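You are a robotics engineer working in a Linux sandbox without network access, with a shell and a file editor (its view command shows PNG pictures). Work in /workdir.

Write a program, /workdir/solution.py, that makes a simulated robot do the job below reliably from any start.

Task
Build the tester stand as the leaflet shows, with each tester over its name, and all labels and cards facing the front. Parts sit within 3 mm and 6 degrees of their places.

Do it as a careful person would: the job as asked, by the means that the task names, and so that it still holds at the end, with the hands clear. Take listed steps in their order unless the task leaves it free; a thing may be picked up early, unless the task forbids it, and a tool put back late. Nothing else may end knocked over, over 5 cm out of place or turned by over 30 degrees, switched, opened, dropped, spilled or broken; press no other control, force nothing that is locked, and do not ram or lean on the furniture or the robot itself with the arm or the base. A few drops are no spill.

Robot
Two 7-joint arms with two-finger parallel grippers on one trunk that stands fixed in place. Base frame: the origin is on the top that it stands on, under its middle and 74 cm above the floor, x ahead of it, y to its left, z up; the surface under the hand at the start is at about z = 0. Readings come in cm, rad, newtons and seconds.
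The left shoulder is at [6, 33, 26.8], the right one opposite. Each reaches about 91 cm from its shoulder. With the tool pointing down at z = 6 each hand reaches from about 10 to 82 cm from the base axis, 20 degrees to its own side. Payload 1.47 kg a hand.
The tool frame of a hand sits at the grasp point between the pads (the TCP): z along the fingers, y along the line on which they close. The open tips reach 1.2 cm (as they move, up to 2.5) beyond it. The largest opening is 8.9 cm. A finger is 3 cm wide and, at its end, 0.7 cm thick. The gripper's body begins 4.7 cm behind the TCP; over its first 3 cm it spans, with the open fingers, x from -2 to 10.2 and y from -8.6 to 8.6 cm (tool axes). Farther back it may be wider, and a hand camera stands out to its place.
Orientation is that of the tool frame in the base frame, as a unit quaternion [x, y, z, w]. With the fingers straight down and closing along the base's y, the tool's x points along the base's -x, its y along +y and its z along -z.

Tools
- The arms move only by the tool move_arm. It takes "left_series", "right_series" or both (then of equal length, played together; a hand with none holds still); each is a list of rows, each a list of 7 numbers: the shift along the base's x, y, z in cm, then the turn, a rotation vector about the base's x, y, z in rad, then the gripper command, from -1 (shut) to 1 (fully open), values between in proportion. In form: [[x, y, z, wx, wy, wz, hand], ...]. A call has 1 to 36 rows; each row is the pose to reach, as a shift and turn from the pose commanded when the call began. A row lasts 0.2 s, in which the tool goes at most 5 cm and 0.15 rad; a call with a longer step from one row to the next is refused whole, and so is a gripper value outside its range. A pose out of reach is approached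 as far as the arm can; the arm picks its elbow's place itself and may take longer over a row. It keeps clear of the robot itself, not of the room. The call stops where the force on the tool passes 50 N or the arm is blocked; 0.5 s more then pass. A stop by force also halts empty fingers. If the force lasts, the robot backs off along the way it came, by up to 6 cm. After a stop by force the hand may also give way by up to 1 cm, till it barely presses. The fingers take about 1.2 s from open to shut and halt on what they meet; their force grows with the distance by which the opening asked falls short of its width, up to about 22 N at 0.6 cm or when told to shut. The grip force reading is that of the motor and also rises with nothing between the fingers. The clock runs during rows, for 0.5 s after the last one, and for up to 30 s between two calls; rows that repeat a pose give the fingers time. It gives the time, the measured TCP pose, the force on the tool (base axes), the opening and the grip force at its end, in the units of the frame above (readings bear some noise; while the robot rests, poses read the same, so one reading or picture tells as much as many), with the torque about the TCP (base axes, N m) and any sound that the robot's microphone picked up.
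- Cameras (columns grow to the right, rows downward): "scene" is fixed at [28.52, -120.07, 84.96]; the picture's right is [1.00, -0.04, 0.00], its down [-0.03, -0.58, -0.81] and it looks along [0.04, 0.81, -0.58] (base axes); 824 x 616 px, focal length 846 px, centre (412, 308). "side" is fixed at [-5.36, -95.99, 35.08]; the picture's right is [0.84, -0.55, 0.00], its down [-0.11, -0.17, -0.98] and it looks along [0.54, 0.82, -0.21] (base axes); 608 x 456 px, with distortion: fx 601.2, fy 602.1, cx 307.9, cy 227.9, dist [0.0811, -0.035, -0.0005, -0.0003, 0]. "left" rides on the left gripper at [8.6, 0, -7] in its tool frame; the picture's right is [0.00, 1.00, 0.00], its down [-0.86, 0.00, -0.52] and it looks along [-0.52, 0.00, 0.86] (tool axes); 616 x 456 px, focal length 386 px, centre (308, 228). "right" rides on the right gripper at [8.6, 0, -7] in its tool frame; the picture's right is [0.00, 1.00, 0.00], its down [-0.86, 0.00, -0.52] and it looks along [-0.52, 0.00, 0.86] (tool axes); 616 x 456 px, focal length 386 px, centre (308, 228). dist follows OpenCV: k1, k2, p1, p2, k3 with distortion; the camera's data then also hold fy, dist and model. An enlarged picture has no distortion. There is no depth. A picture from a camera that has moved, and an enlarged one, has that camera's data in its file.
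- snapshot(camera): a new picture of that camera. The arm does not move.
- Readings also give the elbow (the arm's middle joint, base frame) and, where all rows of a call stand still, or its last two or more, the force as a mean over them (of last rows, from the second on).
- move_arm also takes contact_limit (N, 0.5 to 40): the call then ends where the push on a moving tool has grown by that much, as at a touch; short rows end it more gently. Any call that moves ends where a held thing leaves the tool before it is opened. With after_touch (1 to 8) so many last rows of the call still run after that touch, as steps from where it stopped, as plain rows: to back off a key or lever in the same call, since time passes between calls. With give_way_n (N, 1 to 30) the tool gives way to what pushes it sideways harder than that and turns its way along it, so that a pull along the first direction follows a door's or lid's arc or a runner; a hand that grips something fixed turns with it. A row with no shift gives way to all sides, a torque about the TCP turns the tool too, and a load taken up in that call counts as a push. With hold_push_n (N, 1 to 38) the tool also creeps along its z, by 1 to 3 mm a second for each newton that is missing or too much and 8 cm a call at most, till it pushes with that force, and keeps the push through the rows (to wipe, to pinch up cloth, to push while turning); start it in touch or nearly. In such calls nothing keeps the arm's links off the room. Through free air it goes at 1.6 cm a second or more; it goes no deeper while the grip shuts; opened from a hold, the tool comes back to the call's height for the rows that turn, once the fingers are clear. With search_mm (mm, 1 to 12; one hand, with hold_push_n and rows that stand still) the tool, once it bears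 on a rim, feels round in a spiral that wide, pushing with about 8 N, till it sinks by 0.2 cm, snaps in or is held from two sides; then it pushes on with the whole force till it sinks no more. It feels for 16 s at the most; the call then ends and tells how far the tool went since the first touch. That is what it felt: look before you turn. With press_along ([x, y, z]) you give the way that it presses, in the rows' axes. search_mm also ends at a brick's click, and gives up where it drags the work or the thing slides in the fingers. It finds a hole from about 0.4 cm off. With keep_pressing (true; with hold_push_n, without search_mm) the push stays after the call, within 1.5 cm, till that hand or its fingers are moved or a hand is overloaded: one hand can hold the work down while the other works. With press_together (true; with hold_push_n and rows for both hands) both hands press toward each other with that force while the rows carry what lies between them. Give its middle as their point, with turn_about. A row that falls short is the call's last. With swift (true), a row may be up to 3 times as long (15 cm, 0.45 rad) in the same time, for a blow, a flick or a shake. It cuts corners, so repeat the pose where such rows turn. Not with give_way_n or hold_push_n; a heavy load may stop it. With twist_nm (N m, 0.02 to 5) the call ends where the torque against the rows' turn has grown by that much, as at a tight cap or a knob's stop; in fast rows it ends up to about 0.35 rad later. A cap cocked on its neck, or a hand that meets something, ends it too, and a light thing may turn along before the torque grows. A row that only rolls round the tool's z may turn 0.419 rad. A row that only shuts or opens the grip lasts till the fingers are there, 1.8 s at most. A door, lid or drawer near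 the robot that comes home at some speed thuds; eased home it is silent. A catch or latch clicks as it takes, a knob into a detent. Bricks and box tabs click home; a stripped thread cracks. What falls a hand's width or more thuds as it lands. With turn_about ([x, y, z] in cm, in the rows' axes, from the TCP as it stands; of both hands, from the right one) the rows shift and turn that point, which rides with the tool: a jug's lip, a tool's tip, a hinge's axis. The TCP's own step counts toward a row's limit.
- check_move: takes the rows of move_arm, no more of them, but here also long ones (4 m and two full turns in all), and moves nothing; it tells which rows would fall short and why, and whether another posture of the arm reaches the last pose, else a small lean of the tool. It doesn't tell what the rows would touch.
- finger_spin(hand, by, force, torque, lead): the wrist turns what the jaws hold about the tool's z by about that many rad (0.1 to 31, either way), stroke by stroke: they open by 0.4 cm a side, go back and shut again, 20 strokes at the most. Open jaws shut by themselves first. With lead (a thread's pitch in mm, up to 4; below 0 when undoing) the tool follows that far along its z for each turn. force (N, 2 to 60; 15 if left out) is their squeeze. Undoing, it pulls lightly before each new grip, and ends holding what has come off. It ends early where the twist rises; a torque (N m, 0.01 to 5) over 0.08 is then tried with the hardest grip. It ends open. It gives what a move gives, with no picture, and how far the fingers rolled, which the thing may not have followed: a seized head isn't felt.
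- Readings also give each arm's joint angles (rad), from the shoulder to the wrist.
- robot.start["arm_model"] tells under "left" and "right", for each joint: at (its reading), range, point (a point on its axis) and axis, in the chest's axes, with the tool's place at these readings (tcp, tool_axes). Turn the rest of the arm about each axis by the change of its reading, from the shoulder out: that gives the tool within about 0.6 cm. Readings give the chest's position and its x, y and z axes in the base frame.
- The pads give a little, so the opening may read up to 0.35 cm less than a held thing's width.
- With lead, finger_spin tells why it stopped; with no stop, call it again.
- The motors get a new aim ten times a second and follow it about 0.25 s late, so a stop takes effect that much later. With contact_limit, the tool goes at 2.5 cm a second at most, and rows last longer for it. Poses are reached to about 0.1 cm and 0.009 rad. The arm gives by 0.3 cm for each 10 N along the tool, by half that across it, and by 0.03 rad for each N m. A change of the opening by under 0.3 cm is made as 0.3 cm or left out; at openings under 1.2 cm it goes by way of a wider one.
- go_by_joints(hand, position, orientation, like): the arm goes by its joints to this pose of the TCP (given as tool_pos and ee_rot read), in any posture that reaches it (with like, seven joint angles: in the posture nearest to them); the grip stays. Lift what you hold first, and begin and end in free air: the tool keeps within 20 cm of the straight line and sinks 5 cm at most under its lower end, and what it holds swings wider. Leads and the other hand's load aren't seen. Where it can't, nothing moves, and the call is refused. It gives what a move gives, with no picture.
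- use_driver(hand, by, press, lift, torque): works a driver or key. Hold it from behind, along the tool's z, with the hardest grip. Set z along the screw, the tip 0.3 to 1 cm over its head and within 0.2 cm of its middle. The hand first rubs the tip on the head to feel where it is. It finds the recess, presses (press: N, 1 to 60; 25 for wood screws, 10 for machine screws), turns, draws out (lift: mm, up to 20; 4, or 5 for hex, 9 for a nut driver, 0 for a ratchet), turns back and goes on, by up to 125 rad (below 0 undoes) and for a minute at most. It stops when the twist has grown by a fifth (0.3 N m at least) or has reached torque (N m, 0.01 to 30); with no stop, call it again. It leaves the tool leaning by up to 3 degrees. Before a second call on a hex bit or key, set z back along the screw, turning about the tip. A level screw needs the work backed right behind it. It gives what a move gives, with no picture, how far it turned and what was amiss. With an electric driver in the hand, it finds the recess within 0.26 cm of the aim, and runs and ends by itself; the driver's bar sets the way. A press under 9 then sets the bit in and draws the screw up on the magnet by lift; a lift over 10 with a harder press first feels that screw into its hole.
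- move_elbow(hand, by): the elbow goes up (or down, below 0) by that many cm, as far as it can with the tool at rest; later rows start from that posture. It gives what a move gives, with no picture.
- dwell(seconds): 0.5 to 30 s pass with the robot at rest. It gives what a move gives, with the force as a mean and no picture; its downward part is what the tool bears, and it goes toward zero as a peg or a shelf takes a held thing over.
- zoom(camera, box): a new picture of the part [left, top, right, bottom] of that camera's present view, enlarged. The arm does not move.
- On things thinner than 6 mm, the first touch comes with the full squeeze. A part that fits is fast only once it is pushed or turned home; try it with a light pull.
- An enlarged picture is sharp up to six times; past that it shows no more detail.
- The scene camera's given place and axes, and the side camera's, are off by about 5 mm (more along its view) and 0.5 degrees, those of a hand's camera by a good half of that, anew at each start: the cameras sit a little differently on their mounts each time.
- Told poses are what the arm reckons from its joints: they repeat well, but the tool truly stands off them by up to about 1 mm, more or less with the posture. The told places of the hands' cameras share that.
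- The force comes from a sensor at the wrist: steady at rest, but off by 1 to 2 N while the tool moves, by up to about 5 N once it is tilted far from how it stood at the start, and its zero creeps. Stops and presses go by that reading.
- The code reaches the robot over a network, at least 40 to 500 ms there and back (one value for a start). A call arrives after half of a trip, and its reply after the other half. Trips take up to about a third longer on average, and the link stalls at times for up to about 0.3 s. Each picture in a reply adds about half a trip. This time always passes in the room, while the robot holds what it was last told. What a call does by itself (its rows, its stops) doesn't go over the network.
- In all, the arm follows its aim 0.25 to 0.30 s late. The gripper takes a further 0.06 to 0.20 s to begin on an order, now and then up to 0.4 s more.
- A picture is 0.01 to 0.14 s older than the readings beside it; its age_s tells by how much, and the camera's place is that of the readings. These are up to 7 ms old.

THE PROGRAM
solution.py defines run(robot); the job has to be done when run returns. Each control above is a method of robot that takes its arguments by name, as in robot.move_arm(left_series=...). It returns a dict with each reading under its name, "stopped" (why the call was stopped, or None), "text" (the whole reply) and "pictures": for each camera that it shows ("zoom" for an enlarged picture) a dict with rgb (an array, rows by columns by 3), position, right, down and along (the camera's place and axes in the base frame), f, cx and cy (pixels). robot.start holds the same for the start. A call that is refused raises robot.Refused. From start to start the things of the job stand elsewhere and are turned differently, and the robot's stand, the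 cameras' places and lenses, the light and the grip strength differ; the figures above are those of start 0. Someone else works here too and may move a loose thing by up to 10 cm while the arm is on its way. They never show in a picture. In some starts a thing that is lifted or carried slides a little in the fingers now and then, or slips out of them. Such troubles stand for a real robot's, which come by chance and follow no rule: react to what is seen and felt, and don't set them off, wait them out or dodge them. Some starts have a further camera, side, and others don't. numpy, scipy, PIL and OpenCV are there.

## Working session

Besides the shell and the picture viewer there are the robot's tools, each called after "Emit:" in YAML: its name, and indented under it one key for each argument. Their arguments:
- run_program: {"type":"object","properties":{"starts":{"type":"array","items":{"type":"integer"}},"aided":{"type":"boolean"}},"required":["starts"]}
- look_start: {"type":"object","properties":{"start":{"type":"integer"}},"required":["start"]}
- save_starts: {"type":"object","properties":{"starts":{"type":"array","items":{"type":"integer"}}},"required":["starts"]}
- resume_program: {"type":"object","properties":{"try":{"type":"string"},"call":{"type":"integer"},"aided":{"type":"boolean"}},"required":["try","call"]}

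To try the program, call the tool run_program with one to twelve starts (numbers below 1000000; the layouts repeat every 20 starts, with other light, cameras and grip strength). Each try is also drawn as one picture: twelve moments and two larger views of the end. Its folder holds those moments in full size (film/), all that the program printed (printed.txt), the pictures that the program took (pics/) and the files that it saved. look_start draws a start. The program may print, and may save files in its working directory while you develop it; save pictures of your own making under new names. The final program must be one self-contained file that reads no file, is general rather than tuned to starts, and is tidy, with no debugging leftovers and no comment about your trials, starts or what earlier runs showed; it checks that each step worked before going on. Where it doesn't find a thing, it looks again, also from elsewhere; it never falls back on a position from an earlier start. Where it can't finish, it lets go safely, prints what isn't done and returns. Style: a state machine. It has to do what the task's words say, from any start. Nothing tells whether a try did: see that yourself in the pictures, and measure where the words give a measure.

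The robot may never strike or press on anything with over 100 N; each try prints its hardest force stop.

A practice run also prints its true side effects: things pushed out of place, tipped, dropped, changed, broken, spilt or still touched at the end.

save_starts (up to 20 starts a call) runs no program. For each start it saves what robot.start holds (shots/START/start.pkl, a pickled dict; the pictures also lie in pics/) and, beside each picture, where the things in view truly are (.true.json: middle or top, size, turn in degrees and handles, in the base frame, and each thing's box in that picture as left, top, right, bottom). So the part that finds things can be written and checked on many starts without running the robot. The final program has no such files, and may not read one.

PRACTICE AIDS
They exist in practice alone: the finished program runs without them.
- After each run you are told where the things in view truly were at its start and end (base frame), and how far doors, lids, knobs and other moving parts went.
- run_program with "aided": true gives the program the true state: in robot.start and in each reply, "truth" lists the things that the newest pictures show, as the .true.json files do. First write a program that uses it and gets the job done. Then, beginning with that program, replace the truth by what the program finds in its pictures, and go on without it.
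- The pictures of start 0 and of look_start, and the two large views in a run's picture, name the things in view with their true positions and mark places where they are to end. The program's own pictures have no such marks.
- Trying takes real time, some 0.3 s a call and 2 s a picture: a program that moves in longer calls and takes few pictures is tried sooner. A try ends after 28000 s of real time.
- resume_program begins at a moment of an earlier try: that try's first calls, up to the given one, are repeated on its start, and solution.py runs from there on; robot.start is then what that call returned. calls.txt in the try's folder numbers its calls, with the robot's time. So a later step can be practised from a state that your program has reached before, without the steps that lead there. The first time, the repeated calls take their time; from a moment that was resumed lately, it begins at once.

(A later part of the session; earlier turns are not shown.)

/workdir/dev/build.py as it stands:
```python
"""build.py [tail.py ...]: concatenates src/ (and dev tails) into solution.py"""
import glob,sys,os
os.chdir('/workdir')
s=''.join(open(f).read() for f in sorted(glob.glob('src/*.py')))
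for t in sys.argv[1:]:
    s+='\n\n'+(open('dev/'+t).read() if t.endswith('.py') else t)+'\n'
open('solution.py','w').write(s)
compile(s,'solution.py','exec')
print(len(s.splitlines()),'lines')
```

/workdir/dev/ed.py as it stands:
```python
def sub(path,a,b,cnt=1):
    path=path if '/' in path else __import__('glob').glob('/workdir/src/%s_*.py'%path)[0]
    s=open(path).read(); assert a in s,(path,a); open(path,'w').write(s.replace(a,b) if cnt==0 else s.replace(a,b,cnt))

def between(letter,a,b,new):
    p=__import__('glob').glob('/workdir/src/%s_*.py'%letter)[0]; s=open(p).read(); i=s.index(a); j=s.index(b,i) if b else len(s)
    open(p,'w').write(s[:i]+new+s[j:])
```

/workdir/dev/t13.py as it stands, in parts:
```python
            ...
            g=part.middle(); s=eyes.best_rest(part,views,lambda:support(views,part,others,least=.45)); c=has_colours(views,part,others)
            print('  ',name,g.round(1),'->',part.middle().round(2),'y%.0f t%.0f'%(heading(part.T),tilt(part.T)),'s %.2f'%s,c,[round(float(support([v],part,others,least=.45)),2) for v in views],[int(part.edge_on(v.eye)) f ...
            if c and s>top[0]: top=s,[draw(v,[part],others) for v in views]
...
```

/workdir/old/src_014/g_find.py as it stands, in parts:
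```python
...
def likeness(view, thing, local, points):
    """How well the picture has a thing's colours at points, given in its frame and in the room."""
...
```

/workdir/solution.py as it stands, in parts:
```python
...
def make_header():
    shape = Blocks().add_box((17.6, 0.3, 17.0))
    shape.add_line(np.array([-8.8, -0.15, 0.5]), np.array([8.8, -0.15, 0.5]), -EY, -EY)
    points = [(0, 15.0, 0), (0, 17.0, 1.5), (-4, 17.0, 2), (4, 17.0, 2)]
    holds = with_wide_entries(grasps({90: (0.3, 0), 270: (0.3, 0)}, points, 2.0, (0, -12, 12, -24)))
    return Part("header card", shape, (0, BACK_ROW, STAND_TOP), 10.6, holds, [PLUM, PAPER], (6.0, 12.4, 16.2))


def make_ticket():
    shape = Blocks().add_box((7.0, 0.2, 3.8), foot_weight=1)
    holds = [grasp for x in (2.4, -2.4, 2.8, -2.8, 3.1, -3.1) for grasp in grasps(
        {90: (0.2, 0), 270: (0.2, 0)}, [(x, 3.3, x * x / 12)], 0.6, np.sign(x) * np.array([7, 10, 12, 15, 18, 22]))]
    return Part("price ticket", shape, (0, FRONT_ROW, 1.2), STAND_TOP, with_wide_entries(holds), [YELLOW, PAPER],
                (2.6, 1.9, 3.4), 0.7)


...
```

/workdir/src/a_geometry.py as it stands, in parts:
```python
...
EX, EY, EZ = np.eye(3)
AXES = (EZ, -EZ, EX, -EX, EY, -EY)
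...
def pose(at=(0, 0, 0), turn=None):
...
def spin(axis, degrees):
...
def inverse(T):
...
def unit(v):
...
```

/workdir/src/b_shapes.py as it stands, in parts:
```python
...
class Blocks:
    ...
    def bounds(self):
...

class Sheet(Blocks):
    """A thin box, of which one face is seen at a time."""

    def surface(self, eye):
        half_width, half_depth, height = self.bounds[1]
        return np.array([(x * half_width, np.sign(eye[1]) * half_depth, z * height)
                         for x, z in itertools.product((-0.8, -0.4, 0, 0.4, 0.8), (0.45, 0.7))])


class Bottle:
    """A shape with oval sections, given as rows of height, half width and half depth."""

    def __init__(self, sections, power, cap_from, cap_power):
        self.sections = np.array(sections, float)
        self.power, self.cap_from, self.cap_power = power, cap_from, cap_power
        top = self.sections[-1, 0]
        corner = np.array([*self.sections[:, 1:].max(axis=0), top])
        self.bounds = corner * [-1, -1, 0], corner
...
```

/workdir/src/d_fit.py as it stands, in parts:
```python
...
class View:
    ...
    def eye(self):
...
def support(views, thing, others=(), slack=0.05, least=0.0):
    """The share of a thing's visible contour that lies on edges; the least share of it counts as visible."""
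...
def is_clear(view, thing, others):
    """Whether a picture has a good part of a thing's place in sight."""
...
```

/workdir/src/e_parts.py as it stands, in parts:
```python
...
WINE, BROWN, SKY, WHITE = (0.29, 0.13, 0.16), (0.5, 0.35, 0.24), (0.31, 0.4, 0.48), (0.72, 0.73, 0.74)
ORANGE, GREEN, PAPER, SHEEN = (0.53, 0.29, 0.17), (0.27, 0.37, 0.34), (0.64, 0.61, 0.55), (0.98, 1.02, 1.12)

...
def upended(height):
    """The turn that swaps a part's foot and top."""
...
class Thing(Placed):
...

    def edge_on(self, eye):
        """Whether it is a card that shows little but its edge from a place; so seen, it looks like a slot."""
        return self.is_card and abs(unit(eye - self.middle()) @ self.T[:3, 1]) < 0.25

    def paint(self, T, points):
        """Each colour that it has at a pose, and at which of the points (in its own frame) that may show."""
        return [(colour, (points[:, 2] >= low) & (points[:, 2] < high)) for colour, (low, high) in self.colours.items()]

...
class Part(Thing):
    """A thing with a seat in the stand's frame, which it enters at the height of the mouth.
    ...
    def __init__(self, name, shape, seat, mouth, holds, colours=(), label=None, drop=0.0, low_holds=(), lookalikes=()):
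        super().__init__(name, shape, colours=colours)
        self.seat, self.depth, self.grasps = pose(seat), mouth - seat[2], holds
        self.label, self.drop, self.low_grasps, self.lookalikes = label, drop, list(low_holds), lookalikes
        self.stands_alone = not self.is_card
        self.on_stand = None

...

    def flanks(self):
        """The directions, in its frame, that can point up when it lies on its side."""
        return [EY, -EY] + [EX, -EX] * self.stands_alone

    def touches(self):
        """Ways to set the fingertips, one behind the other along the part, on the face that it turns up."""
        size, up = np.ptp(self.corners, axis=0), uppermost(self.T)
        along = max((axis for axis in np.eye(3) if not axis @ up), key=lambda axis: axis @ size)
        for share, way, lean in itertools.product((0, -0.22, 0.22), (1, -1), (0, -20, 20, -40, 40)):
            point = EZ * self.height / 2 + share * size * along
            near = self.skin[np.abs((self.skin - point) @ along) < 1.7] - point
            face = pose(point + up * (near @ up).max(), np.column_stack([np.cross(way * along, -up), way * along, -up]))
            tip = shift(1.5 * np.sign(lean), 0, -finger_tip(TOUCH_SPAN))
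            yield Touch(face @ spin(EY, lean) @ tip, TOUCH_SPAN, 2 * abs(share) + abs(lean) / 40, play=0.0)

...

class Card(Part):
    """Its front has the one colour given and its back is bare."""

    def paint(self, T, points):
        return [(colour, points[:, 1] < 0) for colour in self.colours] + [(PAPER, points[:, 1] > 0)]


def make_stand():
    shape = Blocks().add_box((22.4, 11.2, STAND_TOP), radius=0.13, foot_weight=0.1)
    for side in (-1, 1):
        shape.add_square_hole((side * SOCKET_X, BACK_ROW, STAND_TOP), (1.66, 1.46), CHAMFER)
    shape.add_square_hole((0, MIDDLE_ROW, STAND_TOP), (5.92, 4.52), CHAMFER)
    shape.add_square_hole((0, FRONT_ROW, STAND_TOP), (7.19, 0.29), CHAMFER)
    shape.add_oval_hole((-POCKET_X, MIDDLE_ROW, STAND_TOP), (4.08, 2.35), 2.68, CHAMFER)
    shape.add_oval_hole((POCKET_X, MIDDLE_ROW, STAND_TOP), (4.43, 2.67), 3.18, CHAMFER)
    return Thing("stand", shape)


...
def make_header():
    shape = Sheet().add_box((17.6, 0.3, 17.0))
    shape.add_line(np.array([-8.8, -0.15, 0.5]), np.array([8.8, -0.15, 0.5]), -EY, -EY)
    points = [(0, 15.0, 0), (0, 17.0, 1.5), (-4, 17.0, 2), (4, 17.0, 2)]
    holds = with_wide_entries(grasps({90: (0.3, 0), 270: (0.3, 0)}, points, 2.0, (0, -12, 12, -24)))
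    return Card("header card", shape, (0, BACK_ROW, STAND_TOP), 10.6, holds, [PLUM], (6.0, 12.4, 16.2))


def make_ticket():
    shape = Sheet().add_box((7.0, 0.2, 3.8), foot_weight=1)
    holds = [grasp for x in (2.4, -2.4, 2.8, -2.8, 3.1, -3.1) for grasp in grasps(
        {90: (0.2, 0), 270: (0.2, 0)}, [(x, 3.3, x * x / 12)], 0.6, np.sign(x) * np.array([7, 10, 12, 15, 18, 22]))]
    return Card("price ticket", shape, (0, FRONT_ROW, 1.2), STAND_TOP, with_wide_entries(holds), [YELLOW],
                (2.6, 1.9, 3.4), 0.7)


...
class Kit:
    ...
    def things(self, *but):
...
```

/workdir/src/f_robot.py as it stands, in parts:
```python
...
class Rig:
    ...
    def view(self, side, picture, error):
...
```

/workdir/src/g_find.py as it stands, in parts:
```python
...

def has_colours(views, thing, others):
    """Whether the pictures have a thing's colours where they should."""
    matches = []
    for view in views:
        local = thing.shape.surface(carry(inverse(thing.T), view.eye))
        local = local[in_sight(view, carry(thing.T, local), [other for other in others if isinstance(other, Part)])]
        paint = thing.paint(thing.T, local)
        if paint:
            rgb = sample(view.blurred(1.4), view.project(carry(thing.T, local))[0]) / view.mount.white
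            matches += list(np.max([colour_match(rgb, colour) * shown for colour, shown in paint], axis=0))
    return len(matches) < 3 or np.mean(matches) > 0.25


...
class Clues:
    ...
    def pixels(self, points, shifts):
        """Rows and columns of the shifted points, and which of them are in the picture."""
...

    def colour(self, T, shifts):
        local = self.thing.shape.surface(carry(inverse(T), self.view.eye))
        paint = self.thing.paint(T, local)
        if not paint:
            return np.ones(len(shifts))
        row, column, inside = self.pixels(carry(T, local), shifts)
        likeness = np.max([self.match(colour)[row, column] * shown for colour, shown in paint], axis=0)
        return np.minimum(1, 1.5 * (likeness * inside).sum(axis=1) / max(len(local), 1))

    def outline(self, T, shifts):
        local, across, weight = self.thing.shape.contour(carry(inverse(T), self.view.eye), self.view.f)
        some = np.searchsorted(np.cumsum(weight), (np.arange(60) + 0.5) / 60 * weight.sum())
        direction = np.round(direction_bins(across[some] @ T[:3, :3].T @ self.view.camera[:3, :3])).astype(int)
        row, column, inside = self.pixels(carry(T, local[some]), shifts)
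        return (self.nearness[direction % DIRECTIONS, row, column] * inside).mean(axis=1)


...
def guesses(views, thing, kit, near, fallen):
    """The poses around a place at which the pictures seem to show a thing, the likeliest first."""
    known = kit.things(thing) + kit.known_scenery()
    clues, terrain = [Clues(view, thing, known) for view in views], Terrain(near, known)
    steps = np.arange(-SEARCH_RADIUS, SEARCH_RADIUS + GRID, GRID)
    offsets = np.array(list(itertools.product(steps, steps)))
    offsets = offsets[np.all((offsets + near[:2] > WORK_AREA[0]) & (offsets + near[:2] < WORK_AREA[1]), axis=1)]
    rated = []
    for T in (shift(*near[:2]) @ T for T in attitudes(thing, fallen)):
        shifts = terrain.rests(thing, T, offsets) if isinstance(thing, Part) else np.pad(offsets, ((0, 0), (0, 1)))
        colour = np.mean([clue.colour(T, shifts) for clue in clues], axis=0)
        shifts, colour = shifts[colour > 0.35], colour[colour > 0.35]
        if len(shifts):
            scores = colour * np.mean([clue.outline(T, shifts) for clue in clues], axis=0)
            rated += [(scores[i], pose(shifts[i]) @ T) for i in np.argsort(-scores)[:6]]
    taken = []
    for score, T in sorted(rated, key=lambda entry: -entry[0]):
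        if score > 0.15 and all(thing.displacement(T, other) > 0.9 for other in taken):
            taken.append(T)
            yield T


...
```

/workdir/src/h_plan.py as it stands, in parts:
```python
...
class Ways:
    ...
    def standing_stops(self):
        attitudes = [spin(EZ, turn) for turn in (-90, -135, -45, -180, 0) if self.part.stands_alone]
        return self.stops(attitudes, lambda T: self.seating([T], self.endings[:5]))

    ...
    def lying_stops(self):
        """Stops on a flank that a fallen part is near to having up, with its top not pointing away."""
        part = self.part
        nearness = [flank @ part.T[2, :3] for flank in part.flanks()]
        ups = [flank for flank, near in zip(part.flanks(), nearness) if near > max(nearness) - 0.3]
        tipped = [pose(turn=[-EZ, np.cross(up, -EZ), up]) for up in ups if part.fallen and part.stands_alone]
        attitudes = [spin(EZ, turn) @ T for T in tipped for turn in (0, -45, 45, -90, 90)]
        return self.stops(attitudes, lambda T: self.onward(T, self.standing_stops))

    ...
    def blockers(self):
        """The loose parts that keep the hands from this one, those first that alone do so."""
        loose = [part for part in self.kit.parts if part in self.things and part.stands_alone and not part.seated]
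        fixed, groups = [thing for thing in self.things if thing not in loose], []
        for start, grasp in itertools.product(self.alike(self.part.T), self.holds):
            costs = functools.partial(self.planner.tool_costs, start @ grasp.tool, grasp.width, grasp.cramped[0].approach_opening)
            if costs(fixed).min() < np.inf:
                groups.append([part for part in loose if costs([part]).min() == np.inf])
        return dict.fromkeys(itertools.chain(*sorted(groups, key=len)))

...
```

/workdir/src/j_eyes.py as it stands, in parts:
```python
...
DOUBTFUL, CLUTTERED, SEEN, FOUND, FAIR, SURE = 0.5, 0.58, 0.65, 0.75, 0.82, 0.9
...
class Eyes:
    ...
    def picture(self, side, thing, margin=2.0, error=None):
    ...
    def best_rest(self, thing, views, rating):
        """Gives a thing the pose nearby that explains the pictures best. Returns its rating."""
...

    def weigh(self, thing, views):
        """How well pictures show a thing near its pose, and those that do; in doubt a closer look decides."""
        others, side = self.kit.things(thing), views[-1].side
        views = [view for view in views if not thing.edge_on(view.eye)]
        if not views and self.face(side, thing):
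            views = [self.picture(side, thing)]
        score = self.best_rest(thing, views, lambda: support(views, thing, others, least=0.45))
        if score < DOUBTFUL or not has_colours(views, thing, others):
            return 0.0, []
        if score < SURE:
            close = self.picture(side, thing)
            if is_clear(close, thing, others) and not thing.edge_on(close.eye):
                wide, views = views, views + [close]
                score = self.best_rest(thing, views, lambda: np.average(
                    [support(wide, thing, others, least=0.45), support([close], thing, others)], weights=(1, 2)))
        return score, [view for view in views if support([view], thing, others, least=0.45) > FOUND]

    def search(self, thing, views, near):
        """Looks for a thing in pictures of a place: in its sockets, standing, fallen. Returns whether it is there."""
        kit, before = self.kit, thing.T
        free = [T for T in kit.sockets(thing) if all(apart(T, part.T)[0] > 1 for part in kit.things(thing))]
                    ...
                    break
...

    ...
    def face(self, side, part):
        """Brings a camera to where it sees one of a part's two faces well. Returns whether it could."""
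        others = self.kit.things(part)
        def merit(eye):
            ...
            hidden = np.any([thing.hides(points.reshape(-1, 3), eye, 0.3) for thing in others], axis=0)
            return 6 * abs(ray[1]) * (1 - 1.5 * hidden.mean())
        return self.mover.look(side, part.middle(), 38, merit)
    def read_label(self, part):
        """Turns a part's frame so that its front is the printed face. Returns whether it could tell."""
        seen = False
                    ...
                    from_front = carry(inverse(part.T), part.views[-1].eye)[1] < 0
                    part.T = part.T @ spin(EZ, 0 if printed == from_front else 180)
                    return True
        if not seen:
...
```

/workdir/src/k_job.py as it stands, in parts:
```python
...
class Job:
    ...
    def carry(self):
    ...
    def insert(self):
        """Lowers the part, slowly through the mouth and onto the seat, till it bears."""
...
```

```bash
cd /workdir && cat dev/lib.py dev/r1.py dev/pv.py dev/lg.py; for r in runs/036_*; do echo $r; tail -3 $r/printed.txt | cut -c1-200; done
```

```text
import glob,sys,os,pickle,time,json
exec(compile(''.join(open(f).read() for f in sorted(glob.glob('/workdir/src/*.py'))),'all','exec'))
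sys.path.insert(0,'/workdir/dev')
from mont import mont
np.set_printoptions(precision=2,suppress=True,linewidth=170)
def show(T): return '%s yaw %.1f tilt %.1f'%(np.round(T[:3,3],2),heading(T),tilt(T))
class Fake:
    class Refused(Exception): pass
    def __init__(s,n): s.start=pickle.load(open(f'/workdir/shots/{n}/start.pkl','rb'))
    def check_move(s,**k): return {'text':''}
NAMES={'stand':'tester stand','night lotion':'night lotion tester','foot talc':'foot talc tester','hand lotion':'hand lotion tester'}
def truth_kit(n):
    T={}
    for f in glob.glob(f'/workdir/shots/{n}/pics/*.true.json'):
        for t in json.load(open(f))['things']: T[t['name'],tuple(t['centre'])]=t
    kit=Kit()
    posts=sorted((t for t in T.values() if t['name']=='grooved post'),key=lambda t:t['centre'][1])
    for th in (kit.stand,kit.card_board,kit.tester_board,*kit.parts):
        c=[t for t in T.values() if t['name']==NAMES.get(th.name,th.name)]
        if th in kit.posts: c=posts[kit.posts.index(th):][:1]
        if not c or c[0].get('yaw') is None: continue
        t=c[0]; th.T=pose((*t['centre'][:2],t['foot_top_z'][0]))@spin(EZ,t['yaw']); th.known=True
    return kit
@functools.lru_cache(None)
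def pic_map(run):
    calls=[int(l.split()[0]) for l in open(run+'/calls.txt') if l.split()[-1] in('zoom','snapshot')]
    files=sorted((os.path.basename(f)[:-4] for f in glob.glob(run+'/pics/*.png') if not os.path.basename(f).startswith('000')),key=lambda f:int(f.split('_')[0]))
    assert len(calls)==len(files),(len(calls),len(files))
    return dict(zip(calls,files))
def load_pic(run,id):
    id=pic_map(run)[int(id.split('_')[0])]
    j=json.load(open(f'{run}/pics/{id}.json')); j['rgb']=cv2.imread(f'{run}/pics/{id}.png')[:,:,::-1]; return j
def load_view(run,v,with_error=True):
    hands=[Placed(T,gripper_shape(w,n==len(gripper_boxes(3.0)))) for T,w,n in v['hands']]
    for b in v.get('arms',()): a=Arm(b[:2]); a.balls=b; hands.append(a)
    m=Mount(); m.T=v['mount'].copy(); m.white=v.get('white'); o=View(load_pic(run,v['id']),v.get('side'),m,Placed(v['error'].copy()) if with_error else None,hands); o.id=v['id']; o.truth=v['truth']; return o
def rec_kit(r):
    kit=Kit()
    for t in (kit.stand,kit.card_board,kit.tester_board,*kit.parts,*kit.scenery):
        if t.name in r['poses']: t.T=r['poses'][t.name].copy(); t.known=True
    return kit
def draw(view,things,others=(),flip=True):
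    im=np.ascontiguousarray((255*(view.rgb[:,:,::-1]/255.)**.8).astype('u1'))
    for t in things:
        m=EdgeMatch(view,t,.15,list(things)+list(others))
        if not len(m.local): continue
        close=(m.belief*(np.abs(m.found)<np.maximum(.05*m.scale,1)[:,None])).max(1)
        for p,c in zip(m.pixels,close): cv2.circle(im,(int(p[0]*8),int(p[1]*8)),8,(0,255,0) if c>.4 else (0,0,255),-1,cv2.LINE_AA,3)
    return im[::-1,::-1].copy() if flip else im
def snapshots(run):
    """full snapshots of a run with the last poses known in it"""
    R=pickle.load(open(run+'/rec.pkl','rb')); seen=set(); out=[]
    for r in R:
        for v in r['views']:
            if v['id'] not in seen and 'zoom' not in v['id']: seen.add(v['id']); out.append((r,v))
    return R,out
def whites(run,R):
    kit=rec_kit(R[-1]); W={}
    for side,r in zip(SIDES,[r for r in R if r['tag']=='calibrate']):
        P=carry(kit.stand.T,[(x,y,2.4) for x in(-7,-4,4,7) for y in(-3,3)])
        W[side]=np.median(np.vstack([sample(w.rgb,w.project(P)[0]) for w in (load_view(run,v) for v in r['views'])]),0)
    return W
def true_scenery(kit,n):
    T={}
    for f in glob.glob('/workdir/shots/%d/pics/*.true.json'%n):
        for t in json.load(open(f))['things']: T[t['name']]=t
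    def P(n): t=T[n]; return pose((*t['centre'][:2],0))@spin(EZ,t['yaw'])
    for th,tr in zip(kit.scenery,(P('linen basket')@shift(0,-11.2),P('tester stand leaflet')@shift(0,-9.65))): th.T=tr; th.known=True
def desc(p):
    g=p.grasp.tool; t=p.start@g
    return '%s %s %s%.1f at%.1f play%.1f roll%.0f yaw %.0f>%.0f tilt %.0f'%(p.part.name,type(p.grasp).__name__,p.side[0].upper(),p.cost,g[2,3],p.grasp.play,p.grasp.roll,hand_yaw(t),hand_yaw(p.goal@g),180-tilt(t))+('' if p.final else ' @'+show(p.goal)+' | '+desc(p.sequels[0]))
from lib import *
run=sys.argv[1]; R=pickle.load(open(run+'/rec.pkl','rb'))
ims=[];lab=[]
for n in map(int,sys.argv[3:]):
  for r in R:
    if r['n']==n:
        kit=rec_kit(r); th=[t for t in kit.things() if t.name in r['things']] or kit.things()
        for v in r['views']:
            w=load_view(run,v); ims.append(draw(w,th,kit.things())); lab.append(v['id'])
        break
mont(ims,int(sys.argv[2]),'v/a.png',lab)
"""pv.py run cols call...: the pictures taken at or just before these calls"""
from lib import *
run='/workdir/runs/'+sys.argv[1]; M=pic_map(run); ims=[]; lab=[]
for n in map(int,sys.argv[3:]):
    k=max(c for c in M if c<=n); im=cv2.imread(f'{run}/pics/{M[k]}.png'); ims.append((255*(im[::-1,::-1]/255.)**.8).astype('u1')); lab.append(str(k))
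mont(ims,int(sys.argv[2]),'v/a.png',lab)
"""lg.py run from to [pattern]: compact log between call numbers"""
import sys,re
run,a,b=sys.argv[1],int(sys.argv[2]),int(sys.argv[3]); skip=sys.argv[4] if len(sys.argv)>4 else None
n=0; last=None; cnt=0
for l in open('/workdir/runs/'+run+'/log.txt'):
    m=re.match(r'\s*#(\d+)',l)
    if m: n=int(m.group(1))
    if not a<=n<=b or (skip and re.search(skip,l)): continue
    l=l.strip().replace('the force on the tool changed by as much as','touch').replace('stopped in ','')
    l=re.sub(r' +',' ',l)
    if ' short ' in l[:14]:
        cnt+=1
        if cnt>2: continue
        l=re.sub(r'(row \d+)(, \d+)+',r'\1..',l).replace('hand would fall short: ','')
    else:
        if cnt>2: print('   (%d shorts)'%cnt)
        cnt=0
    print(l[:165])
runs/036_start127
The tester stand is built.
runs/036_start128
The tester stand is built.
runs/036_start129
Trouble: lifting the price ticket ended early: stopped in row 6 (right hand): the held thing left the tool; the commanded pose is now the measured one.
Trouble: the stand is not to be seen.
The tester stand is built.
runs/036_start131
Trouble: no hand can take the price ticket.
Trouble: the price ticket is not seen from its face.
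Not done: price ticket.
runs/036_start132
The tester stand is built.
runs/036_start133
Trouble: the price ticket does not go in.
The tester stand is built.
```

```bash
cd /workdir && cp -r src old/src_038b && cat > /tmp/e1.py <<'EOF'
import sys; sys.path.insert(0,'/workdir/dev')
from ed import *
between('b','class Sheet(Blocks):','class Bottle:','''class Sheet(Blocks):
    """A thin box that is coloured on its front alone."""

    def surface(self, eye):
        half_width, half_depth, height = self.bounds[1]
        points = np.array([(x * half_width, -half_depth, z * height)
                           for x, z in itertools.product((-0.8, -0.4, 0, 0.4, 0.8), (0.45, 0.7))])
        return points[unit(points - eye)[:, 1] > 0.12]


''')
between('e','    def edge_on(self, eye):','    def paint(self, T, points):','')
between('e','class Card(Part):','def make_stand():','')
sub('e','return Card("header card"','return Part("header card"')
sub('e','return Card("price ticket"','return Part("price ticket"')
sub('e','ORANGE, GREEN, PAPER, SHEEN = (0.53, 0.29, 0.17), (0.27, 0.37, 0.34), (0.64, 0.61, 0.55), (0.98, 1.02, 1.12)','ORANGE, GREEN, SHEEN = (0.53, 0.29, 0.17), (0.27, 0.37, 0.34), (0.98, 1.02, 1.12)')
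sub('e','''        self.stands_alone = not self.is_card
''','')
sub('e','[EX, -EX] * self.stands_alone','[EX, -EX]')
sub('h','for turn in (-90, -135, -45, -180, 0) if self.part.stands_alone]','for turn in (-90, -135, -45, -180, 0) if not self.part.is_card]')
sub('h','''        part = self.part
        nearness = [flank @ part.T[2, :3] for flank in part.flanks()]
        ups = [flank for flank, near in zip(part.flanks(), nearness) if near > max(nearness) - 0.3]
        tipped = [pose(turn=[-EZ, np.cross(up, -EZ), up]) for up in ups if part.fallen and part.stands_alone]''','''        part, flanks = self.part, np.array(AXES[2:])
        nearness = flanks @ part.T[2, :3]
        ups = flanks[nearness > nearness.max() - 0.3]
        tipped = [pose(turn=[-EZ, np.cross(up, -EZ), up]) for up in ups if part.fallen and not part.is_card]''')
between('e','    def flanks(self):','    def touches(self):','')
sub('h','if part in self.things and part.stands_alone and not part.seated]','if part in self.things and not part.is_card and not part.seated]')
sub('g','''def has_colours(views, thing, others):
    """Whether the pictures have a thing's colours where they should."""''','''def has_colours(views, thing, others, if_unseen=True):
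    """Whether the pictures have a thing's colours where they should."""''')
sub('g','return len(matches) < 3 or np.mean(matches) > 0.25','return np.mean(matches) > 0.25 if len(matches) > 2 else if_unseen')
between('g','    def colour(self, T, shifts):','    def outline(self, T, shifts):','''    def colour(self, T, shifts):
        """For each shift, how well each of some points on the thing has its colour."""
        local = self.thing.shape.surface(carry(inverse(T), self.view.eye))
        paint = self.thing.paint(T, local)
        if not paint:
            return np.ones((len(shifts), 1))
        row, column, inside = self.pixels(carry(T, local), shifts)
        return np.max([self.match(colour)[row, column] * shown for colour, shown in paint], axis=0) * inside

''')
sub('g','''        colour = np.mean([clue.colour(T, shifts) for clue in clues], axis=0)
''','''        likeness = np.hstack([clue.colour(T, shifts) for clue in clues])
        colour = np.minimum(1, 1.5 * likeness.sum(axis=1) / max(likeness.shape[1], 1))
''')
between('j','    def weigh(self, thing, views):','    def search(self, thing, views, near):','''    def weigh(self, thing, views):
        """How well pictures show a thing near its pose, and those that do; in doubt a closer look decides.

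        From above a card looks like a slot, so it is in doubt till its coloured front has been seen.
        """
        others, side = self.kit.things(thing), views[-1].side
        score = self.best_rest(thing, views, lambda: support(views, thing, others, least=0.45))
        if score < DOUBTFUL or not (self.face(side, thing) if thing.is_card else has_colours(views, thing, others)):
            return 0.0, []
        if score < SURE or thing.is_card:
            close = self.picture(side, thing)
            if is_clear(close, thing, others):
                wide, views = views, views + [close]
                score = self.best_rest(thing, views, lambda: np.average(
                    [support(wide, thing, others, least=0.45), support([close], thing, others)], weights=(1, 2)))
            if thing.is_card and not has_colours([close], thing, others, if_unseen=False):
                return 0.0, []
        return score, [view for view in views if support([view], thing, others, least=0.45) > FOUND]

''')
sub('j','''        """Brings a camera to where it sees one of a part's two faces well. Returns whether it could."""''','''        """Brings a camera to where it sees a card's front or a tester's face well. Returns whether it could."""''')
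sub('j','return 6 * abs(ray[1]) * (1 - 1.5 * hidden.mean())','return 6 * (-ray[1] if part.is_card else abs(ray[1])) - 9 * abs(ray[1]) * hidden.mean()')
sub('j','''        """Turns a part's frame so that its front is the printed face. Returns whether it could tell."""''','''        """Turns a part's frame so that the writing is where it belongs. Returns whether it could tell."""''')
sub('j','''                    part.T = part.T @ spin(EZ, 0 if printed == from_front else 180)
''','''                    if printed != from_front:
                        part.T = part.T @ (upended(part.height) if part.is_card else np.eye(4)) @ spin(EZ, 180)
''')
EOF
python3 /tmp/e1.py && grep -n "edge_on\|stands_alone\|flanks\|PAPER" src/* dev/dbg.py dev/inj.py; sed -i 's/,\[int(part.edge_on(v.eye)) for v in views\]//' dev/t13.py; export OMP_NUM_THREADS=1 OPENBLAS_NUM_THREADS=1; (python3 dev/t13.py 038_start7:680 038_start2:724 > /tmp/a.txt &  python3 dev/t13.py 038_start13:724 038_start11:737 > /tmp/b.txt; wait); cat /tmp/a.txt /tmp/b.txt
```

```text
src/h_plan.py:326:        part, flanks = self.part, np.array(AXES[2:])
src/h_plan.py:327:        nearness = flanks @ part.T[2, :3]
src/h_plan.py:328:        ups = flanks[nearness > nearness.max() - 0.3]
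038_start7:680 truth [16.0, 21.0, 1.9] -87.0 0
   sock [20.6 26.5  2.6] -> [19.84 25.9   2.7 ] y-90 t0 s 0.86 False [0.92, 0.78, 0.88]
   sock [21.7  1.7  3.1] -> [21.37  1.8   2.58] y-80 t7 s 0.88 False [0.32, 0.93, 0.83]
   1s
   up [15.7 20.8  2.3] -> [15.92 20.98  1.9 ] y-88 t0 s 0.98 True [1.0, 0.94, 0.99]
   up [15.7 20.8  2.3] -> [15.92 20.98  1.9 ] y-88 t0 s 0.98 True [1.0, 0.94, 0.99]
   up [16.2 20.3  1.9] -> [15.92 20.98  1.9 ] y-88 t0 s 0.98 True [1.0, 0.94, 0.99]
   up [23.2  2.8  6.7] -> [23.07  2.91  6.4 ] y-81 t9 s 0.62 True [0.56, 0.68, 0.59]
   up [23.2  2.8  6.3] -> [23.1   2.82  4.3 ] y-80 t0 s 0.54 False [0.41, 0.68, 0.5]
   3s
   fall [16.2 20.3  1.9] -> [15.92 20.98  1.91] y92 t180 s 0.98 True [1.0, 0.95, 0.99]
   fall [16.2 21.3  1.9] -> [15.92 20.98  1.91] y92 t180 s 0.98 True [1.0, 0.94, 0.99]
   fall [16.2 19.3  1.9] -> [16.04 19.13  1.89] y94 t180 s 0.68 False [0.78, 0.6, 0.68]
   fall [15.7 22.8  1.9] -> [15.83 22.64  1.9 ] y93 t180 s 0.77 True [0.8, 0.78, 0.74]
   5s
038_start2:724 truth [26.1, 18.4, 1.9] 93.0 180
   sock [25.1 32.4  2.6] -> [24.97 32.37  2.03] y-87 t7 s 0.86 True [0.9, 0.77, 0.92]
   sock [28.5  6.9  3.2] -> [28.24  7.06  2.99] y-96 t6 s 0.78 False [0.62, 0.89, 0.83]
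   1s
   up [26.4 18.   1.9] -> [26.34 18.39  1.88] y-86 t0 s 0.94 True [0.91, 0.94, 0.96]
   up [26.4 17.   1.9] -> [26.43 16.97  1.89] y-86 t0 s 0.79 True [0.72, 0.85, 0.81]
   up [25.9 19.5  2.7] -> [26.1  19.21  2.8 ] y-85 t3 s 0.87 True [0.93, 0.82, 0.86]
   up [25.9 20.   2.7] -> [26.06 19.6   2.82] y-83 t14 s 0.85 True [0.89, 0.82, 0.84]
   up [26.4 16.5  2.3] -> [26.45 16.65  1.9 ] y-86 t0 s 0.72 True [0.59, 0.8, 0.76]
   4s
   fall [26.4 18.5  1.9] -> [26.34 18.39  1.86] y94 t180 s 0.94 True [0.9, 0.96, 0.97]
   fall [26.4 17.   1.9] -> [26.44 16.98  1.87] y94 t179 s 0.82 True [0.76, 0.84, 0.85]
   fall [25.9 19.   2.7] -> [26.34 18.39  1.86] y94 t180 s 0.95 True [0.91, 0.96, 0.98]
   fall [26.4 16.   1.9] -> [26.51 15.77  1.88] y93 t179 s 0.73 True [0.7, 0.71, 0.77]
   fall [25.9 18.5  1.9] -> [26.34 18.38  1.89] y-86 t0 s 0.94 True [0.91, 0.94, 0.96]
   6s
038_start13:724 truth [18.2, 26.2, 1.1] -91.0 123
   sock [20.6 26.9  2.6] -> [20.32 26.56  2.61] y-90 t10 s 0.81 True [0.61, 0.83, 1.0]
   sock [22.1  2.6  3.1] -> [22.02  2.82  3.03] y-90 t11 s 0.79 True [0.63, 1.0, 0.78]
   1s
   up [25.2  5.3  8.3] -> [24.92  5.6   8.81] y-25 t88 s 0.57 True [0.69, 0.58, 0.42]
   up [24.2  3.3  6.7] -> [24.02  3.14  6.6 ] y-85 t5 s 0.48 False [0.59, 0.32, 0.54]
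   up [24.2  2.3  7. ] -> [23.96  2.16  7.28] y-79 t6 s 0.51 True [0.62, 0.41, 0.51]
   up [24.2  3.8  7.1] -> [24.18  4.1   7.3 ] y-85 t9 s 0.52 True [0.58, 0.48, 0.51]
   up [24.2  3.3  7. ] -> [24.11  3.63  6.98] y-84 t11 s 0.47 False [0.5, 0.49, 0.42]
   4s
   fall [24.2  4.3  6.7] -> [24.07  4.6   5.9 ] y91 t171 s 0.56 False [0.6, 0.57, 0.53]
   fall [24.2  3.3  6.7] -> [24.02  3.11  6.52] y95 t174 s 0.50 False [0.57, 0.4, 0.52]
   5s
038_start11:737 truth [17.2, 20.5, 0.5] -90.0 103
   sock [20.3 21.7  2.7] -> [19.86 21.31  2.21] y-90 t5 s 0.92 False [0.96, 0.83, 0.97]
   sock [18.7 -4.8  3.1] -> [18.44 -4.45  2.52] y-77 t6 s 0.86 False [0.81, 0.75, 0.84]
   1s
   2s
   4s
```

```bash
cd /workdir && python3 dev/build.py dbg.py "DROPS={'price ticket':2}; PHASES=(.1,.85,.05); CAP=1500" inj.py
```

```text
2722 lines
```

Emit:
run_program:
  starts: [7,2,13,11,4,16]
  aided: true

```text
start 7: the program ran to its end; ended at 1844 s after 1009 calls; force stops 0; side effects: none; picture: runs/039_start7/film.png
truly, at the start (base frame, cm): tester stand middle [26.1, 2.7, 1.2], turned -79.0 degrees; plinth middle [17.6, -17.7, 2.2], turned -178.0 degrees; night lotion tester middle [27.8, -29.3, 5.9], turned -2.0 degrees; hand lotion tester middle [19.4, -26.6, 5.4], turned -98.0 degrees; foot talc tester middle [30.3, -18.7, 4.8], turned -98.0 degrees; grooved post middle [26.0, 33.0, 5.8], turned -90.0 degrees; grooved post middle [26.0, 20.0, 5.8], turned -90.0 degrees; header card middle [32.7, 26.5, 9.3], turned -90.0 degrees; price ticket middle [20.7, 26.5, 2.7], turned -90.0 degrees; baby t-shirt middle [49.1, 3.0, 3.8], its own corners (two of the hem, then the upper outer ends) [[44.3, -0.6, 0.6], [47.6, 0.8, 0.6], [57.3, -2.1, 1.1],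 [45.5, 12.2, 0.5]], the middle of its top edge [57.2, 7.5, 1.1], 24% lying open; card board middle [26.5, 26.5, 1.9], turned -90.0 degrees; linen basket middle [48.5, 4.0, 3.5], turned -90.0 degrees; tester board middle [24.9, -22.5, 0.3], turned -98.0 degrees; tester stand leaflet middle [54.2, -37.7, 13.3], turned -79.0 degrees
truly, at the end (base frame, cm): tester stand middle [26.1, 2.7, 1.2], turned -79.0 degrees; plinth middle [25.9, 2.6, 3.2], turned -80.0 degrees; night lotion tester middle [25.9, 2.5, 8.6], turned -79.0 degrees; hand lotion tester middle [24.6, 9.7, 5.7], turned -78.0 degrees; foot talc tester middle [27.2, -4.4, 5.1], turned -80.0 degrees; grooved post middle [28.6, 12.4, 5.4], turned -79.0 degrees; grooved post middle [31.9, -5.6, 5.4], turned -79.0 degrees; header card middle [30.2, 3.3, 10.9], turned -79.0 degrees; price ticket middle [22.4, 1.7, 3.7], turned -80.0 degrees; pump head middle [26.0, -72.0, 18.9], turned -90.0 degrees; screw collar middle [26.0, -70.0, 13.5], turned -90.0 degrees; lotion pump middle [26.0, -70.0, 12.0], turned -90.0 degrees; tester stand leaflet middle [54.2, -37.7, 13.3], turned -79.0 degrees; bulk lotion bottle middle [26.0, -70.0, 6.9], turned -90.0 degrees; card board middle [26.5, 26.5, 1.9], turned -90.0 degrees
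Trouble: the right hand was stopped on its way: injected: the held thing left the tool.
Trouble: the right hand was stopped on its way: fell short.
Trouble: the price ticket is not seen from its face.
Trouble: the right hand was stopped on its way: fell short.
Trouble: no hand can take the price ticket.
Trouble: no hand can take the price ticket.

start 2: the program ran to its end; ended at 1253 s after 789 calls; force stops 0; side effects: none; picture: runs/039_start2/film.png
truly, at the start (base frame, cm): tester stand middle [33.0, 6.6, 1.2], turned -95.0 degrees; plinth middle [23.9, -11.8, 2.2], turned -4.0 degrees; night lotion tester middle [34.5, -22.8, 5.9], turned -79.0 degrees; hand lotion tester middle [25.1, -24.5, 5.4], turned -79.0 degrees; foot talc tester middle [32.8, -13.6, 4.8], turned -79.0 degrees; grooved post middle [29.9, 39.1, 5.8], turned -87.0 degrees; grooved post middle [30.6, 26.2, 5.8], turned -87.0 degrees; header card middle [37.0, 33.0, 9.3], turned -87.0 degrees; price ticket middle [25.0, 32.4, 2.7], turned -87.0 degrees; tester board middle [28.9, -18.9, 0.3], turned -79.0 degrees; tester stand leaflet middle [51.6, -33.2, 13.3], turned -92.0 degrees; card board middle [30.8, 32.7, 1.9], turned -87.0 degrees; baby t-shirt middle [54.1, 7.9, 3.8], its own corners (two of the hem, then the upper outer ends) [[49.3, 4.4, 0.6], [52.6, 5.8, 0.6], [62.3, 2.9, 1.1], [50.5, 17.2, 0.5]], the middle of its top edge [62.2, 12.4, 1.1], 24% lying open; linen basket middle [53.5, 9.0, 3.5], turned -90.0 degrees
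truly, at the end (base frame, cm): tester stand middle [33.0, 6.6, 1.2], turned -95.0 degrees; plinth middle [32.9, 6.7, 3.2], turned 85.0 degrees; night lotion tester middle [32.8, 6.7, 8.6], turned -97.0 degrees; hand lotion tester middle [33.5, 13.9, 5.7], turned -94.0 degrees; foot talc tester middle [32.1, -0.5, 5.1], turned -96.0 degrees; grooved post middle [38.0, 15.4, 5.4], turned -95.0 degrees; grooved post middle [36.3, -2.9, 5.4], turned -95.0 degrees; header card middle [37.2, 6.3, 10.9], turned -95.0 degrees; price ticket middle [27.3, 11.5, 1.9], turned -93.0 degrees; pump head middle [31.0, -67.0, 18.9], turned -90.0 degrees; screw collar middle [31.0, -65.0, 13.5], turned -90.0 degrees; lotion pump middle [31.0, -65.0, 12.0], turned -90.0 degrees; bulk lotion bottle middle [31.0, -65.0, 6.9], turned -90.0 degrees; tester stand leaflet middle [51.6, -33.2, 13.3], turned -92.0 degrees; card board middle [30.8, 32.7, 1.9], turned -87.0 degrees
Trouble: the right hand was stopped on its way: injected: the held thing left the tool.
Trouble: the right hand was stopped on its way: injected: the held thing left the tool.
Trouble: no hand can take the price ticket.
Trouble: no hand can take the price ticket.

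start 13: the program ran to its end; ended at 1946 s after 1200 calls; force stops 0; side effects: none; picture: runs/039_start13/film.png
truly, at the start (base frame, cm): tester stand middle [26.5, 2.4, 1.2], turned -92.0 degrees; plinth middle [17.4, -15.1, 2.1], turned 154.0 degrees; night lotion tester middle [30.2, -28.2, 5.9], turned -96.0 degrees; hand lotion tester middle [23.6, -29.0, 5.4], turned -101.0 degrees; foot talc tester middle [32.1, -20.1, 4.8], turned -142.0 degrees; grooved post middle [26.1, 33.3, 5.8], turned -91.0 degrees; grooved post middle [25.8, 20.3, 5.8], turned -91.0 degrees; header card middle [32.6, 26.7, 9.3], turned -91.0 degrees; price ticket middle [20.6, 27.0, 2.7], turned -91.0 degrees; baby t-shirt middle [49.1, 2.9, 3.8], its own corners (two of the hem, then the upper outer ends) [[44.3, -0.6, 0.6], [47.6, 0.8, 0.6], [57.3, -2.1, 1.1], [45.5, 12.2, 0.5]], the middle of its top edge [57.2, 7.4, 1.1], 24% lying open; linen basket middle [48.5, 4.0, 3.5], turned -90.0 degrees; tester stand leaflet middle [49.7, -39.9, 13.3], turned -91.0 degrees; tester board middle [25.9, -22.9, 0.3], turned -96.0 degrees; card board middle [26.4, 26.8, 1.9], turned -91.0 degrees
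truly, at the end (base frame, cm): tester stand middle [26.5, 2.4, 1.2], turned -92.0 degrees; plinth middle [26.3, 2.4, 3.2], turned -92.0 degrees; night lotion tester middle [26.4, 2.4, 8.6], turned -94.0 degrees; hand lotion tester middle [26.6, 9.6, 5.7], turned -92.0 degrees; foot talc tester middle [26.1, -4.8, 5.1], turned -92.0 degrees; grooved post middle [31.0, 11.5, 5.4], turned 88.0 degrees; grooved post middle [30.4, -6.8, 5.4], turned -93.0 degrees; header card middle [30.7, 2.2, 10.9], turned -92.0 degrees; price ticket middle [20.6, 24.8, 3.5], turned -91.0 degrees; pump head middle [26.0, -72.0, 18.9], turned -90.0 degrees; screw collar middle [26.0, -70.0, 13.5], turned -90.0 degrees; lotion pump middle [26.0, -70.0, 12.0], turned -90.0 degrees; tester stand leaflet middle [49.7, -39.9, 13.3], turned -91.0 degrees; bulk lotion bottle middle [26.0, -70.0, 6.9], turned -90.0 degrees; card board middle [26.5, 26.8, 1.9], turned -91.0 degrees
Trouble: the right hand was stopped on its way: injected: the held thing left the tool.
Trouble: it is not clear how the price ticket lies.
Trouble: the price ticket is not to be seen.
Trouble: no hand can take the price ticket.
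Trouble: the price ticket is not to be seen.
Trouble: the price ticket is not to be seen.
Trouble: no hand can take the price ticket.

start 11: the program ran to its end; ended at 1664 s after 1123 calls; force stops 0; side effects: none; picture: runs/039_start11/film.png
truly, at the start (base frame, cm): tester stand middle [23.4, -3.6, 1.2], turned -76.0 degrees; plinth middle [23.8, -23.0, 2.2], turned -56.0 degrees; night lotion tester middle [31.0, -31.6, 5.9], turned 45.0 degrees; hand lotion tester middle [23.1, -35.2, 5.4], turned -75.0 degrees; foot talc tester middle [30.0, -23.7, 4.8], turned -75.0 degrees; grooved post middle [26.0, 28.0, 5.8], turned -90.0 degrees; grooved post middle [26.0, 15.0, 5.8], turned -90.0 degrees; header card middle [32.7, 21.5, 9.3], turned -90.0 degrees; price ticket middle [20.7, 21.5, 2.7], turned -90.0 degrees; baby t-shirt middle [49.1, -2.0, 3.8], its own corners (two of the hem, then the upper outer ends) [[44.3, -5.6, 0.6], [47.6, -4.2, 0.6], [57.3, -7.1, 1.1], [45.5, 7.2, 0.5]], the middle of its top edge [57.2, 2.5, 1.1], 24% lying open; linen basket middle [48.5, -1.0, 3.5], turned -90.0 degrees; tester stand leaflet middle [52.5, -40.5, 13.3], turned -86.0 degrees; card board middle [26.5, 21.5, 1.9], turned -90.0 degrees; tester board middle [26.5, -29.3, 0.3], turned -75.0 degrees
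truly, at the end (base frame, cm): tester stand middle [23.4, -3.6, 1.2], turned -76.0 degrees; plinth middle [23.2, -3.6, 3.2], turned -76.0 degrees; night lotion tester middle [23.3, -3.7, 8.6], turned -76.0 degrees; hand lotion tester middle [21.5, 3.3, 5.7], turned -76.0 degrees; foot talc tester middle [24.9, -10.7, 5.1], turned -76.0 degrees; grooved post middle [25.3, 6.2, 5.4], turned -76.0 degrees; grooved post middle [29.6, -11.5, 5.4], turned -76.0 degrees; header card middle [27.5, -2.7, 10.9], turned -77.0 degrees; price ticket middle [19.0, -4.6, 3.1], turned -77.0 degrees; pump head middle [26.0, -77.0, 18.9], turned -90.0 degrees; tester stand leaflet middle [52.5, -40.5, 13.3], turned -86.0 degrees; screw collar middle [26.0, -75.0, 13.5], turned -90.0 degrees; lotion pump middle [26.0, -75.0, 12.0], turned -90.0 degrees; bulk lotion bottle middle [26.0, -75.0, 6.9], turned -90.0 degrees; tester board middle [26.5, -29.3, 0.3], turned -75.0 degrees
Trouble: the right hand was stopped on its way: injected: the held thing left the tool.
Trouble: the right hand was stopped on its way: injected: the held thing left the tool.
The left post is not seen in its place.
The header card is not seen in its place.
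Trouble: no hand can take the left post.
Trouble: no hand can take the left post.

start 4: the program ran to its end; ended at 1553 s after 1079 calls; force stops 0; side effects: none; picture: runs/039_start4/film.png
truly, at the start (base frame, cm): tester stand middle [22.6, -2.9, 1.2], turned -78.0 degrees; night lotion tester middle [29.4, -31.7, 5.9], turned -94.0 degrees; hand lotion tester middle [19.8, -31.1, 5.4], turned -94.0 degrees; foot talc tester middle [30.0, -22.4, 4.8], turned -94.0 degrees; grooved post middle [26.2, 29.5, 5.8], turned -90.0 degrees; grooved post middle [26.2, 16.5, 5.8], turned -90.0 degrees; header card middle [32.9, 23.0, 9.3], turned -90.0 degrees; price ticket middle [20.9, 23.0, 2.7], turned -90.0 degrees; tester stand leaflet middle [47.9, -39.7, 13.3], turned -97.0 degrees; baby t-shirt middle [49.1, -2.0, 3.8], its own corners (two of the hem, then the upper outer ends) [[44.3, -5.6, 0.6], [47.6, -4.2, 0.6], [57.3, -7.1, 1.1], [45.5, 7.2, 0.5]], the middle of its top edge [57.2, 2.5, 1.1], 24% lying open; linen basket middle [48.5, -1.0, 3.5], turned -90.0 degrees; tester board middle [24.9, -26.6, 0.3], turned -94.0 degrees; card board middle [26.7, 23.0, 1.9], turned -90.0 degrees
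truly, at the end (base frame, cm): tester stand middle [22.6, -2.9, 1.2], turned -78.0 degrees; plinth middle [22.4, -3.0, 3.2], turned -78.0 degrees; night lotion tester middle [22.5, -3.0, 8.6], turned -79.0 degrees; hand lotion tester middle [20.9, 4.2, 5.7], turned -78.0 degrees; foot talc tester middle [23.9, -9.9, 5.1], turned -78.0 degrees; grooved post middle [24.9, 6.9, 5.4], turned -78.0 degrees; grooved post middle [28.6, -10.9, 5.4], turned -78.0 degrees; header card middle [26.7, -2.0, 10.9], turned -78.0 degrees; price ticket middle [12.5, 7.5, 1.9], turned -85.0 degrees; tester stand leaflet middle [47.9, -39.7, 13.3], turned -97.0 degrees; pump head middle [26.0, -77.0, 18.9], turned -90.0 degrees; screw collar middle [26.0, -75.0, 13.5], turned -90.0 degrees; lotion pump middle [26.0, -75.0, 12.0], turned -90.0 degrees; bulk lotion bottle middle [26.0, -75.0, 6.9], turned -90.0 degrees
Trouble: the right hand was stopped on its way: injected: the held thing left the tool.
Trouble: the right hand was stopped on its way: injected: the held thing left the tool.
Trouble: no hand can take the price ticket.
Trouble: the price ticket is not to be seen.
Trouble: no hand can take the price ticket.

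start 16: the program ran to its end; ended at 1112 s after 721 calls; force stops 0; side effects: none; picture: runs/039_start16/film.png
truly, at the start (base frame, cm): tester stand middle [28.5, 5.4, 1.2], turned -79.0 degrees; plinth middle [22.6, -17.0, 2.2], turned 15.0 degrees; night lotion tester middle [36.3, -23.3, 5.9], turned -90.0 degrees; hand lotion tester middle [28.6, -24.5, 5.4], turned 79.0 degrees; foot talc tester middle [34.4, -15.3, 4.8], turned 45.0 degrees; grooved post middle [31.0, 38.0, 5.8], turned -90.0 degrees; grooved post middle [31.0, 25.0, 5.8], turned -90.0 degrees; header card middle [37.7, 31.5, 9.3], turned -90.0 degrees; price ticket middle [25.7, 31.5, 2.7], turned -90.0 degrees; card board middle [31.5, 31.5, 1.9], turned -90.0 degrees; baby t-shirt middle [54.1, 8.0, 3.8], its own corners (two of the hem, then the upper outer ends) [[49.3, 4.4, 0.6], [52.6, 5.8, 0.6], [62.3, 2.9, 1.1], [50.5, 17.2, 0.5]], the middle of its top edge [62.2, 12.5, 1.1], 24% lying open; tester board middle [31.5, -18.5, 0.3], turned -90.0 degrees; linen basket middle [53.5, 9.0, 3.5], turned -90.0 degrees; tester stand leaflet middle [56.5, -31.6, 13.3], turned -102.0 degrees
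truly, at the end (base frame, cm): tester stand middle [28.5, 5.4, 1.2], turned -79.0 degrees; plinth middle [28.3, 5.4, 3.2], turned 101.0 degrees; night lotion tester middle [28.3, 5.4, 8.6], turned -79.0 degrees; hand lotion tester middle [26.9, 12.5, 5.7], turned -78.0 degrees; foot talc tester middle [29.7, -1.7, 5.1], turned -78.0 degrees; grooved post middle [30.8, 15.2, 5.4], turned -78.0 degrees; grooved post middle [34.3, -2.7, 5.4], turned -80.0 degrees; header card middle [32.7, 6.2, 10.9], turned -79.0 degrees; price ticket middle [24.1, 4.6, 3.1], turned -79.0 degrees; pump head middle [31.0, -67.0, 18.9], turned -90.0 degrees; screw collar middle [31.0, -65.0, 13.5], turned -90.0 degrees; lotion pump middle [31.0, -65.0, 12.0], turned -90.0 degrees; bulk lotion bottle middle [31.0, -65.0, 6.9], turned -90.0 degrees; tester stand leaflet middle [56.5, -31.6, 13.3], turned -102.0 degrees; card board middle [31.5, 31.5, 1.9], turned -90.0 degrees
Trouble: the right hand was stopped on its way: injected: the held thing left the tool.
The tester stand is built.
```

```bash
cd /workdir; for r in runs/039_*; do echo "== $r"; grep -A40 DROP $r/sum.txt | cut -c1-170 | head -24; done
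```

```text
== runs/039_start11
#791 DROP price ticket carry
#793 Trouble: the right hand was stopped on its way: injected: the held thing left the tool.
#915 plan price ticket [14.3, 20.0, 1.9] yaw -91.0 tilt 0 Grasp 1.8 0.0 right final
#929 DROP price ticket carry
#932 Trouble: the right hand was stopped on its way: injected: the held thing left the tool.
#1022 plan price ticket [13.6, 12.0, 1.9] yaw -87.0 tilt 0 Grasp 1.8 0.0 left final
#1109 The left post is not seen in its place.
#1109 The header card is not seen in its place.
#1118 Trouble: no hand can take the left post.
#1123 Trouble: no hand can take the left post.
#1123 GIVE UP left post [25.3, 6.2, 5.4] yaw -76.0 tilt 0
== runs/039_start13
#650 DROP price ticket carry
#653 Trouble: the right hand was stopped on its way: injected: the held thing left the tool.
#781 Trouble: it is not clear how the price ticket lies.
#858 Trouble: the price ticket is not to be seen.
#946 Trouble: no hand can take the price ticket.
#1029 Trouble: the price ticket is not to be seen.
#1107 Trouble: the price ticket is not to be seen.
#1200 Trouble: no hand can take the price ticket.
#1200 GIVE UP price ticket [20.6, 24.8, 3.5] yaw -91.0 tilt 16
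== runs/039_start16
#605 DROP price ticket carry
#608 Trouble: the right hand was stopped on its way: injected: the held thing left the tool.
#721 The tester stand is built.
== runs/039_start2
#617 DROP price ticket carry
#619 Trouble: the right hand was stopped on its way: injected: the held thing left the tool.
#707 plan price ticket [25.0, 32.0, 3.3] yaw -87.0 tilt 11 Grasp 1.8 0.0 right final
#720 DROP price ticket carry
#723 Trouble: the right hand was stopped on its way: injected: the held thing left the tool.
#780 Trouble: no hand can take the price ticket.
#789 Trouble: no hand can take the price ticket.
#789 GIVE UP price ticket [27.3, 11.5, 1.9] yaw -93.0 tilt 0
== runs/039_start4
#746 DROP price ticket carry
#749 Trouble: the right hand was stopped on its way: injected: the held thing left the tool.
#847 plan price ticket [12.7, 20.5, 1.9] yaw -91.0 tilt 0 Grasp 1.8 0.0 right final
#861 DROP price ticket carry
#864 Trouble: the right hand was stopped on its way: injected: the held thing left the tool.
#964 Trouble: no hand can take the price ticket.
#1037 Trouble: the price ticket is not to be seen.
#1079 Trouble: no hand can take the price ticket.
#1079 GIVE UP price ticket [12.5, 7.5, 1.9] yaw -85.0 tilt 0
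== runs/039_start7
#639 DROP price ticket carry
#642 Trouble: the right hand was stopped on its way: injected: the held thing left the tool.
#708 Trouble: the right hand was stopped on its way: fell short.
#794 Trouble: the price ticket is not seen from its face.
#889 Trouble: the right hand was stopped on its way: fell short.
#991 Trouble: no hand can take the price ticket.
#1009 Trouble: no hand can take the price ticket.
#1009 GIVE UP price ticket [22.4, 1.7, 3.7] yaw -80.0 tilt 49
```

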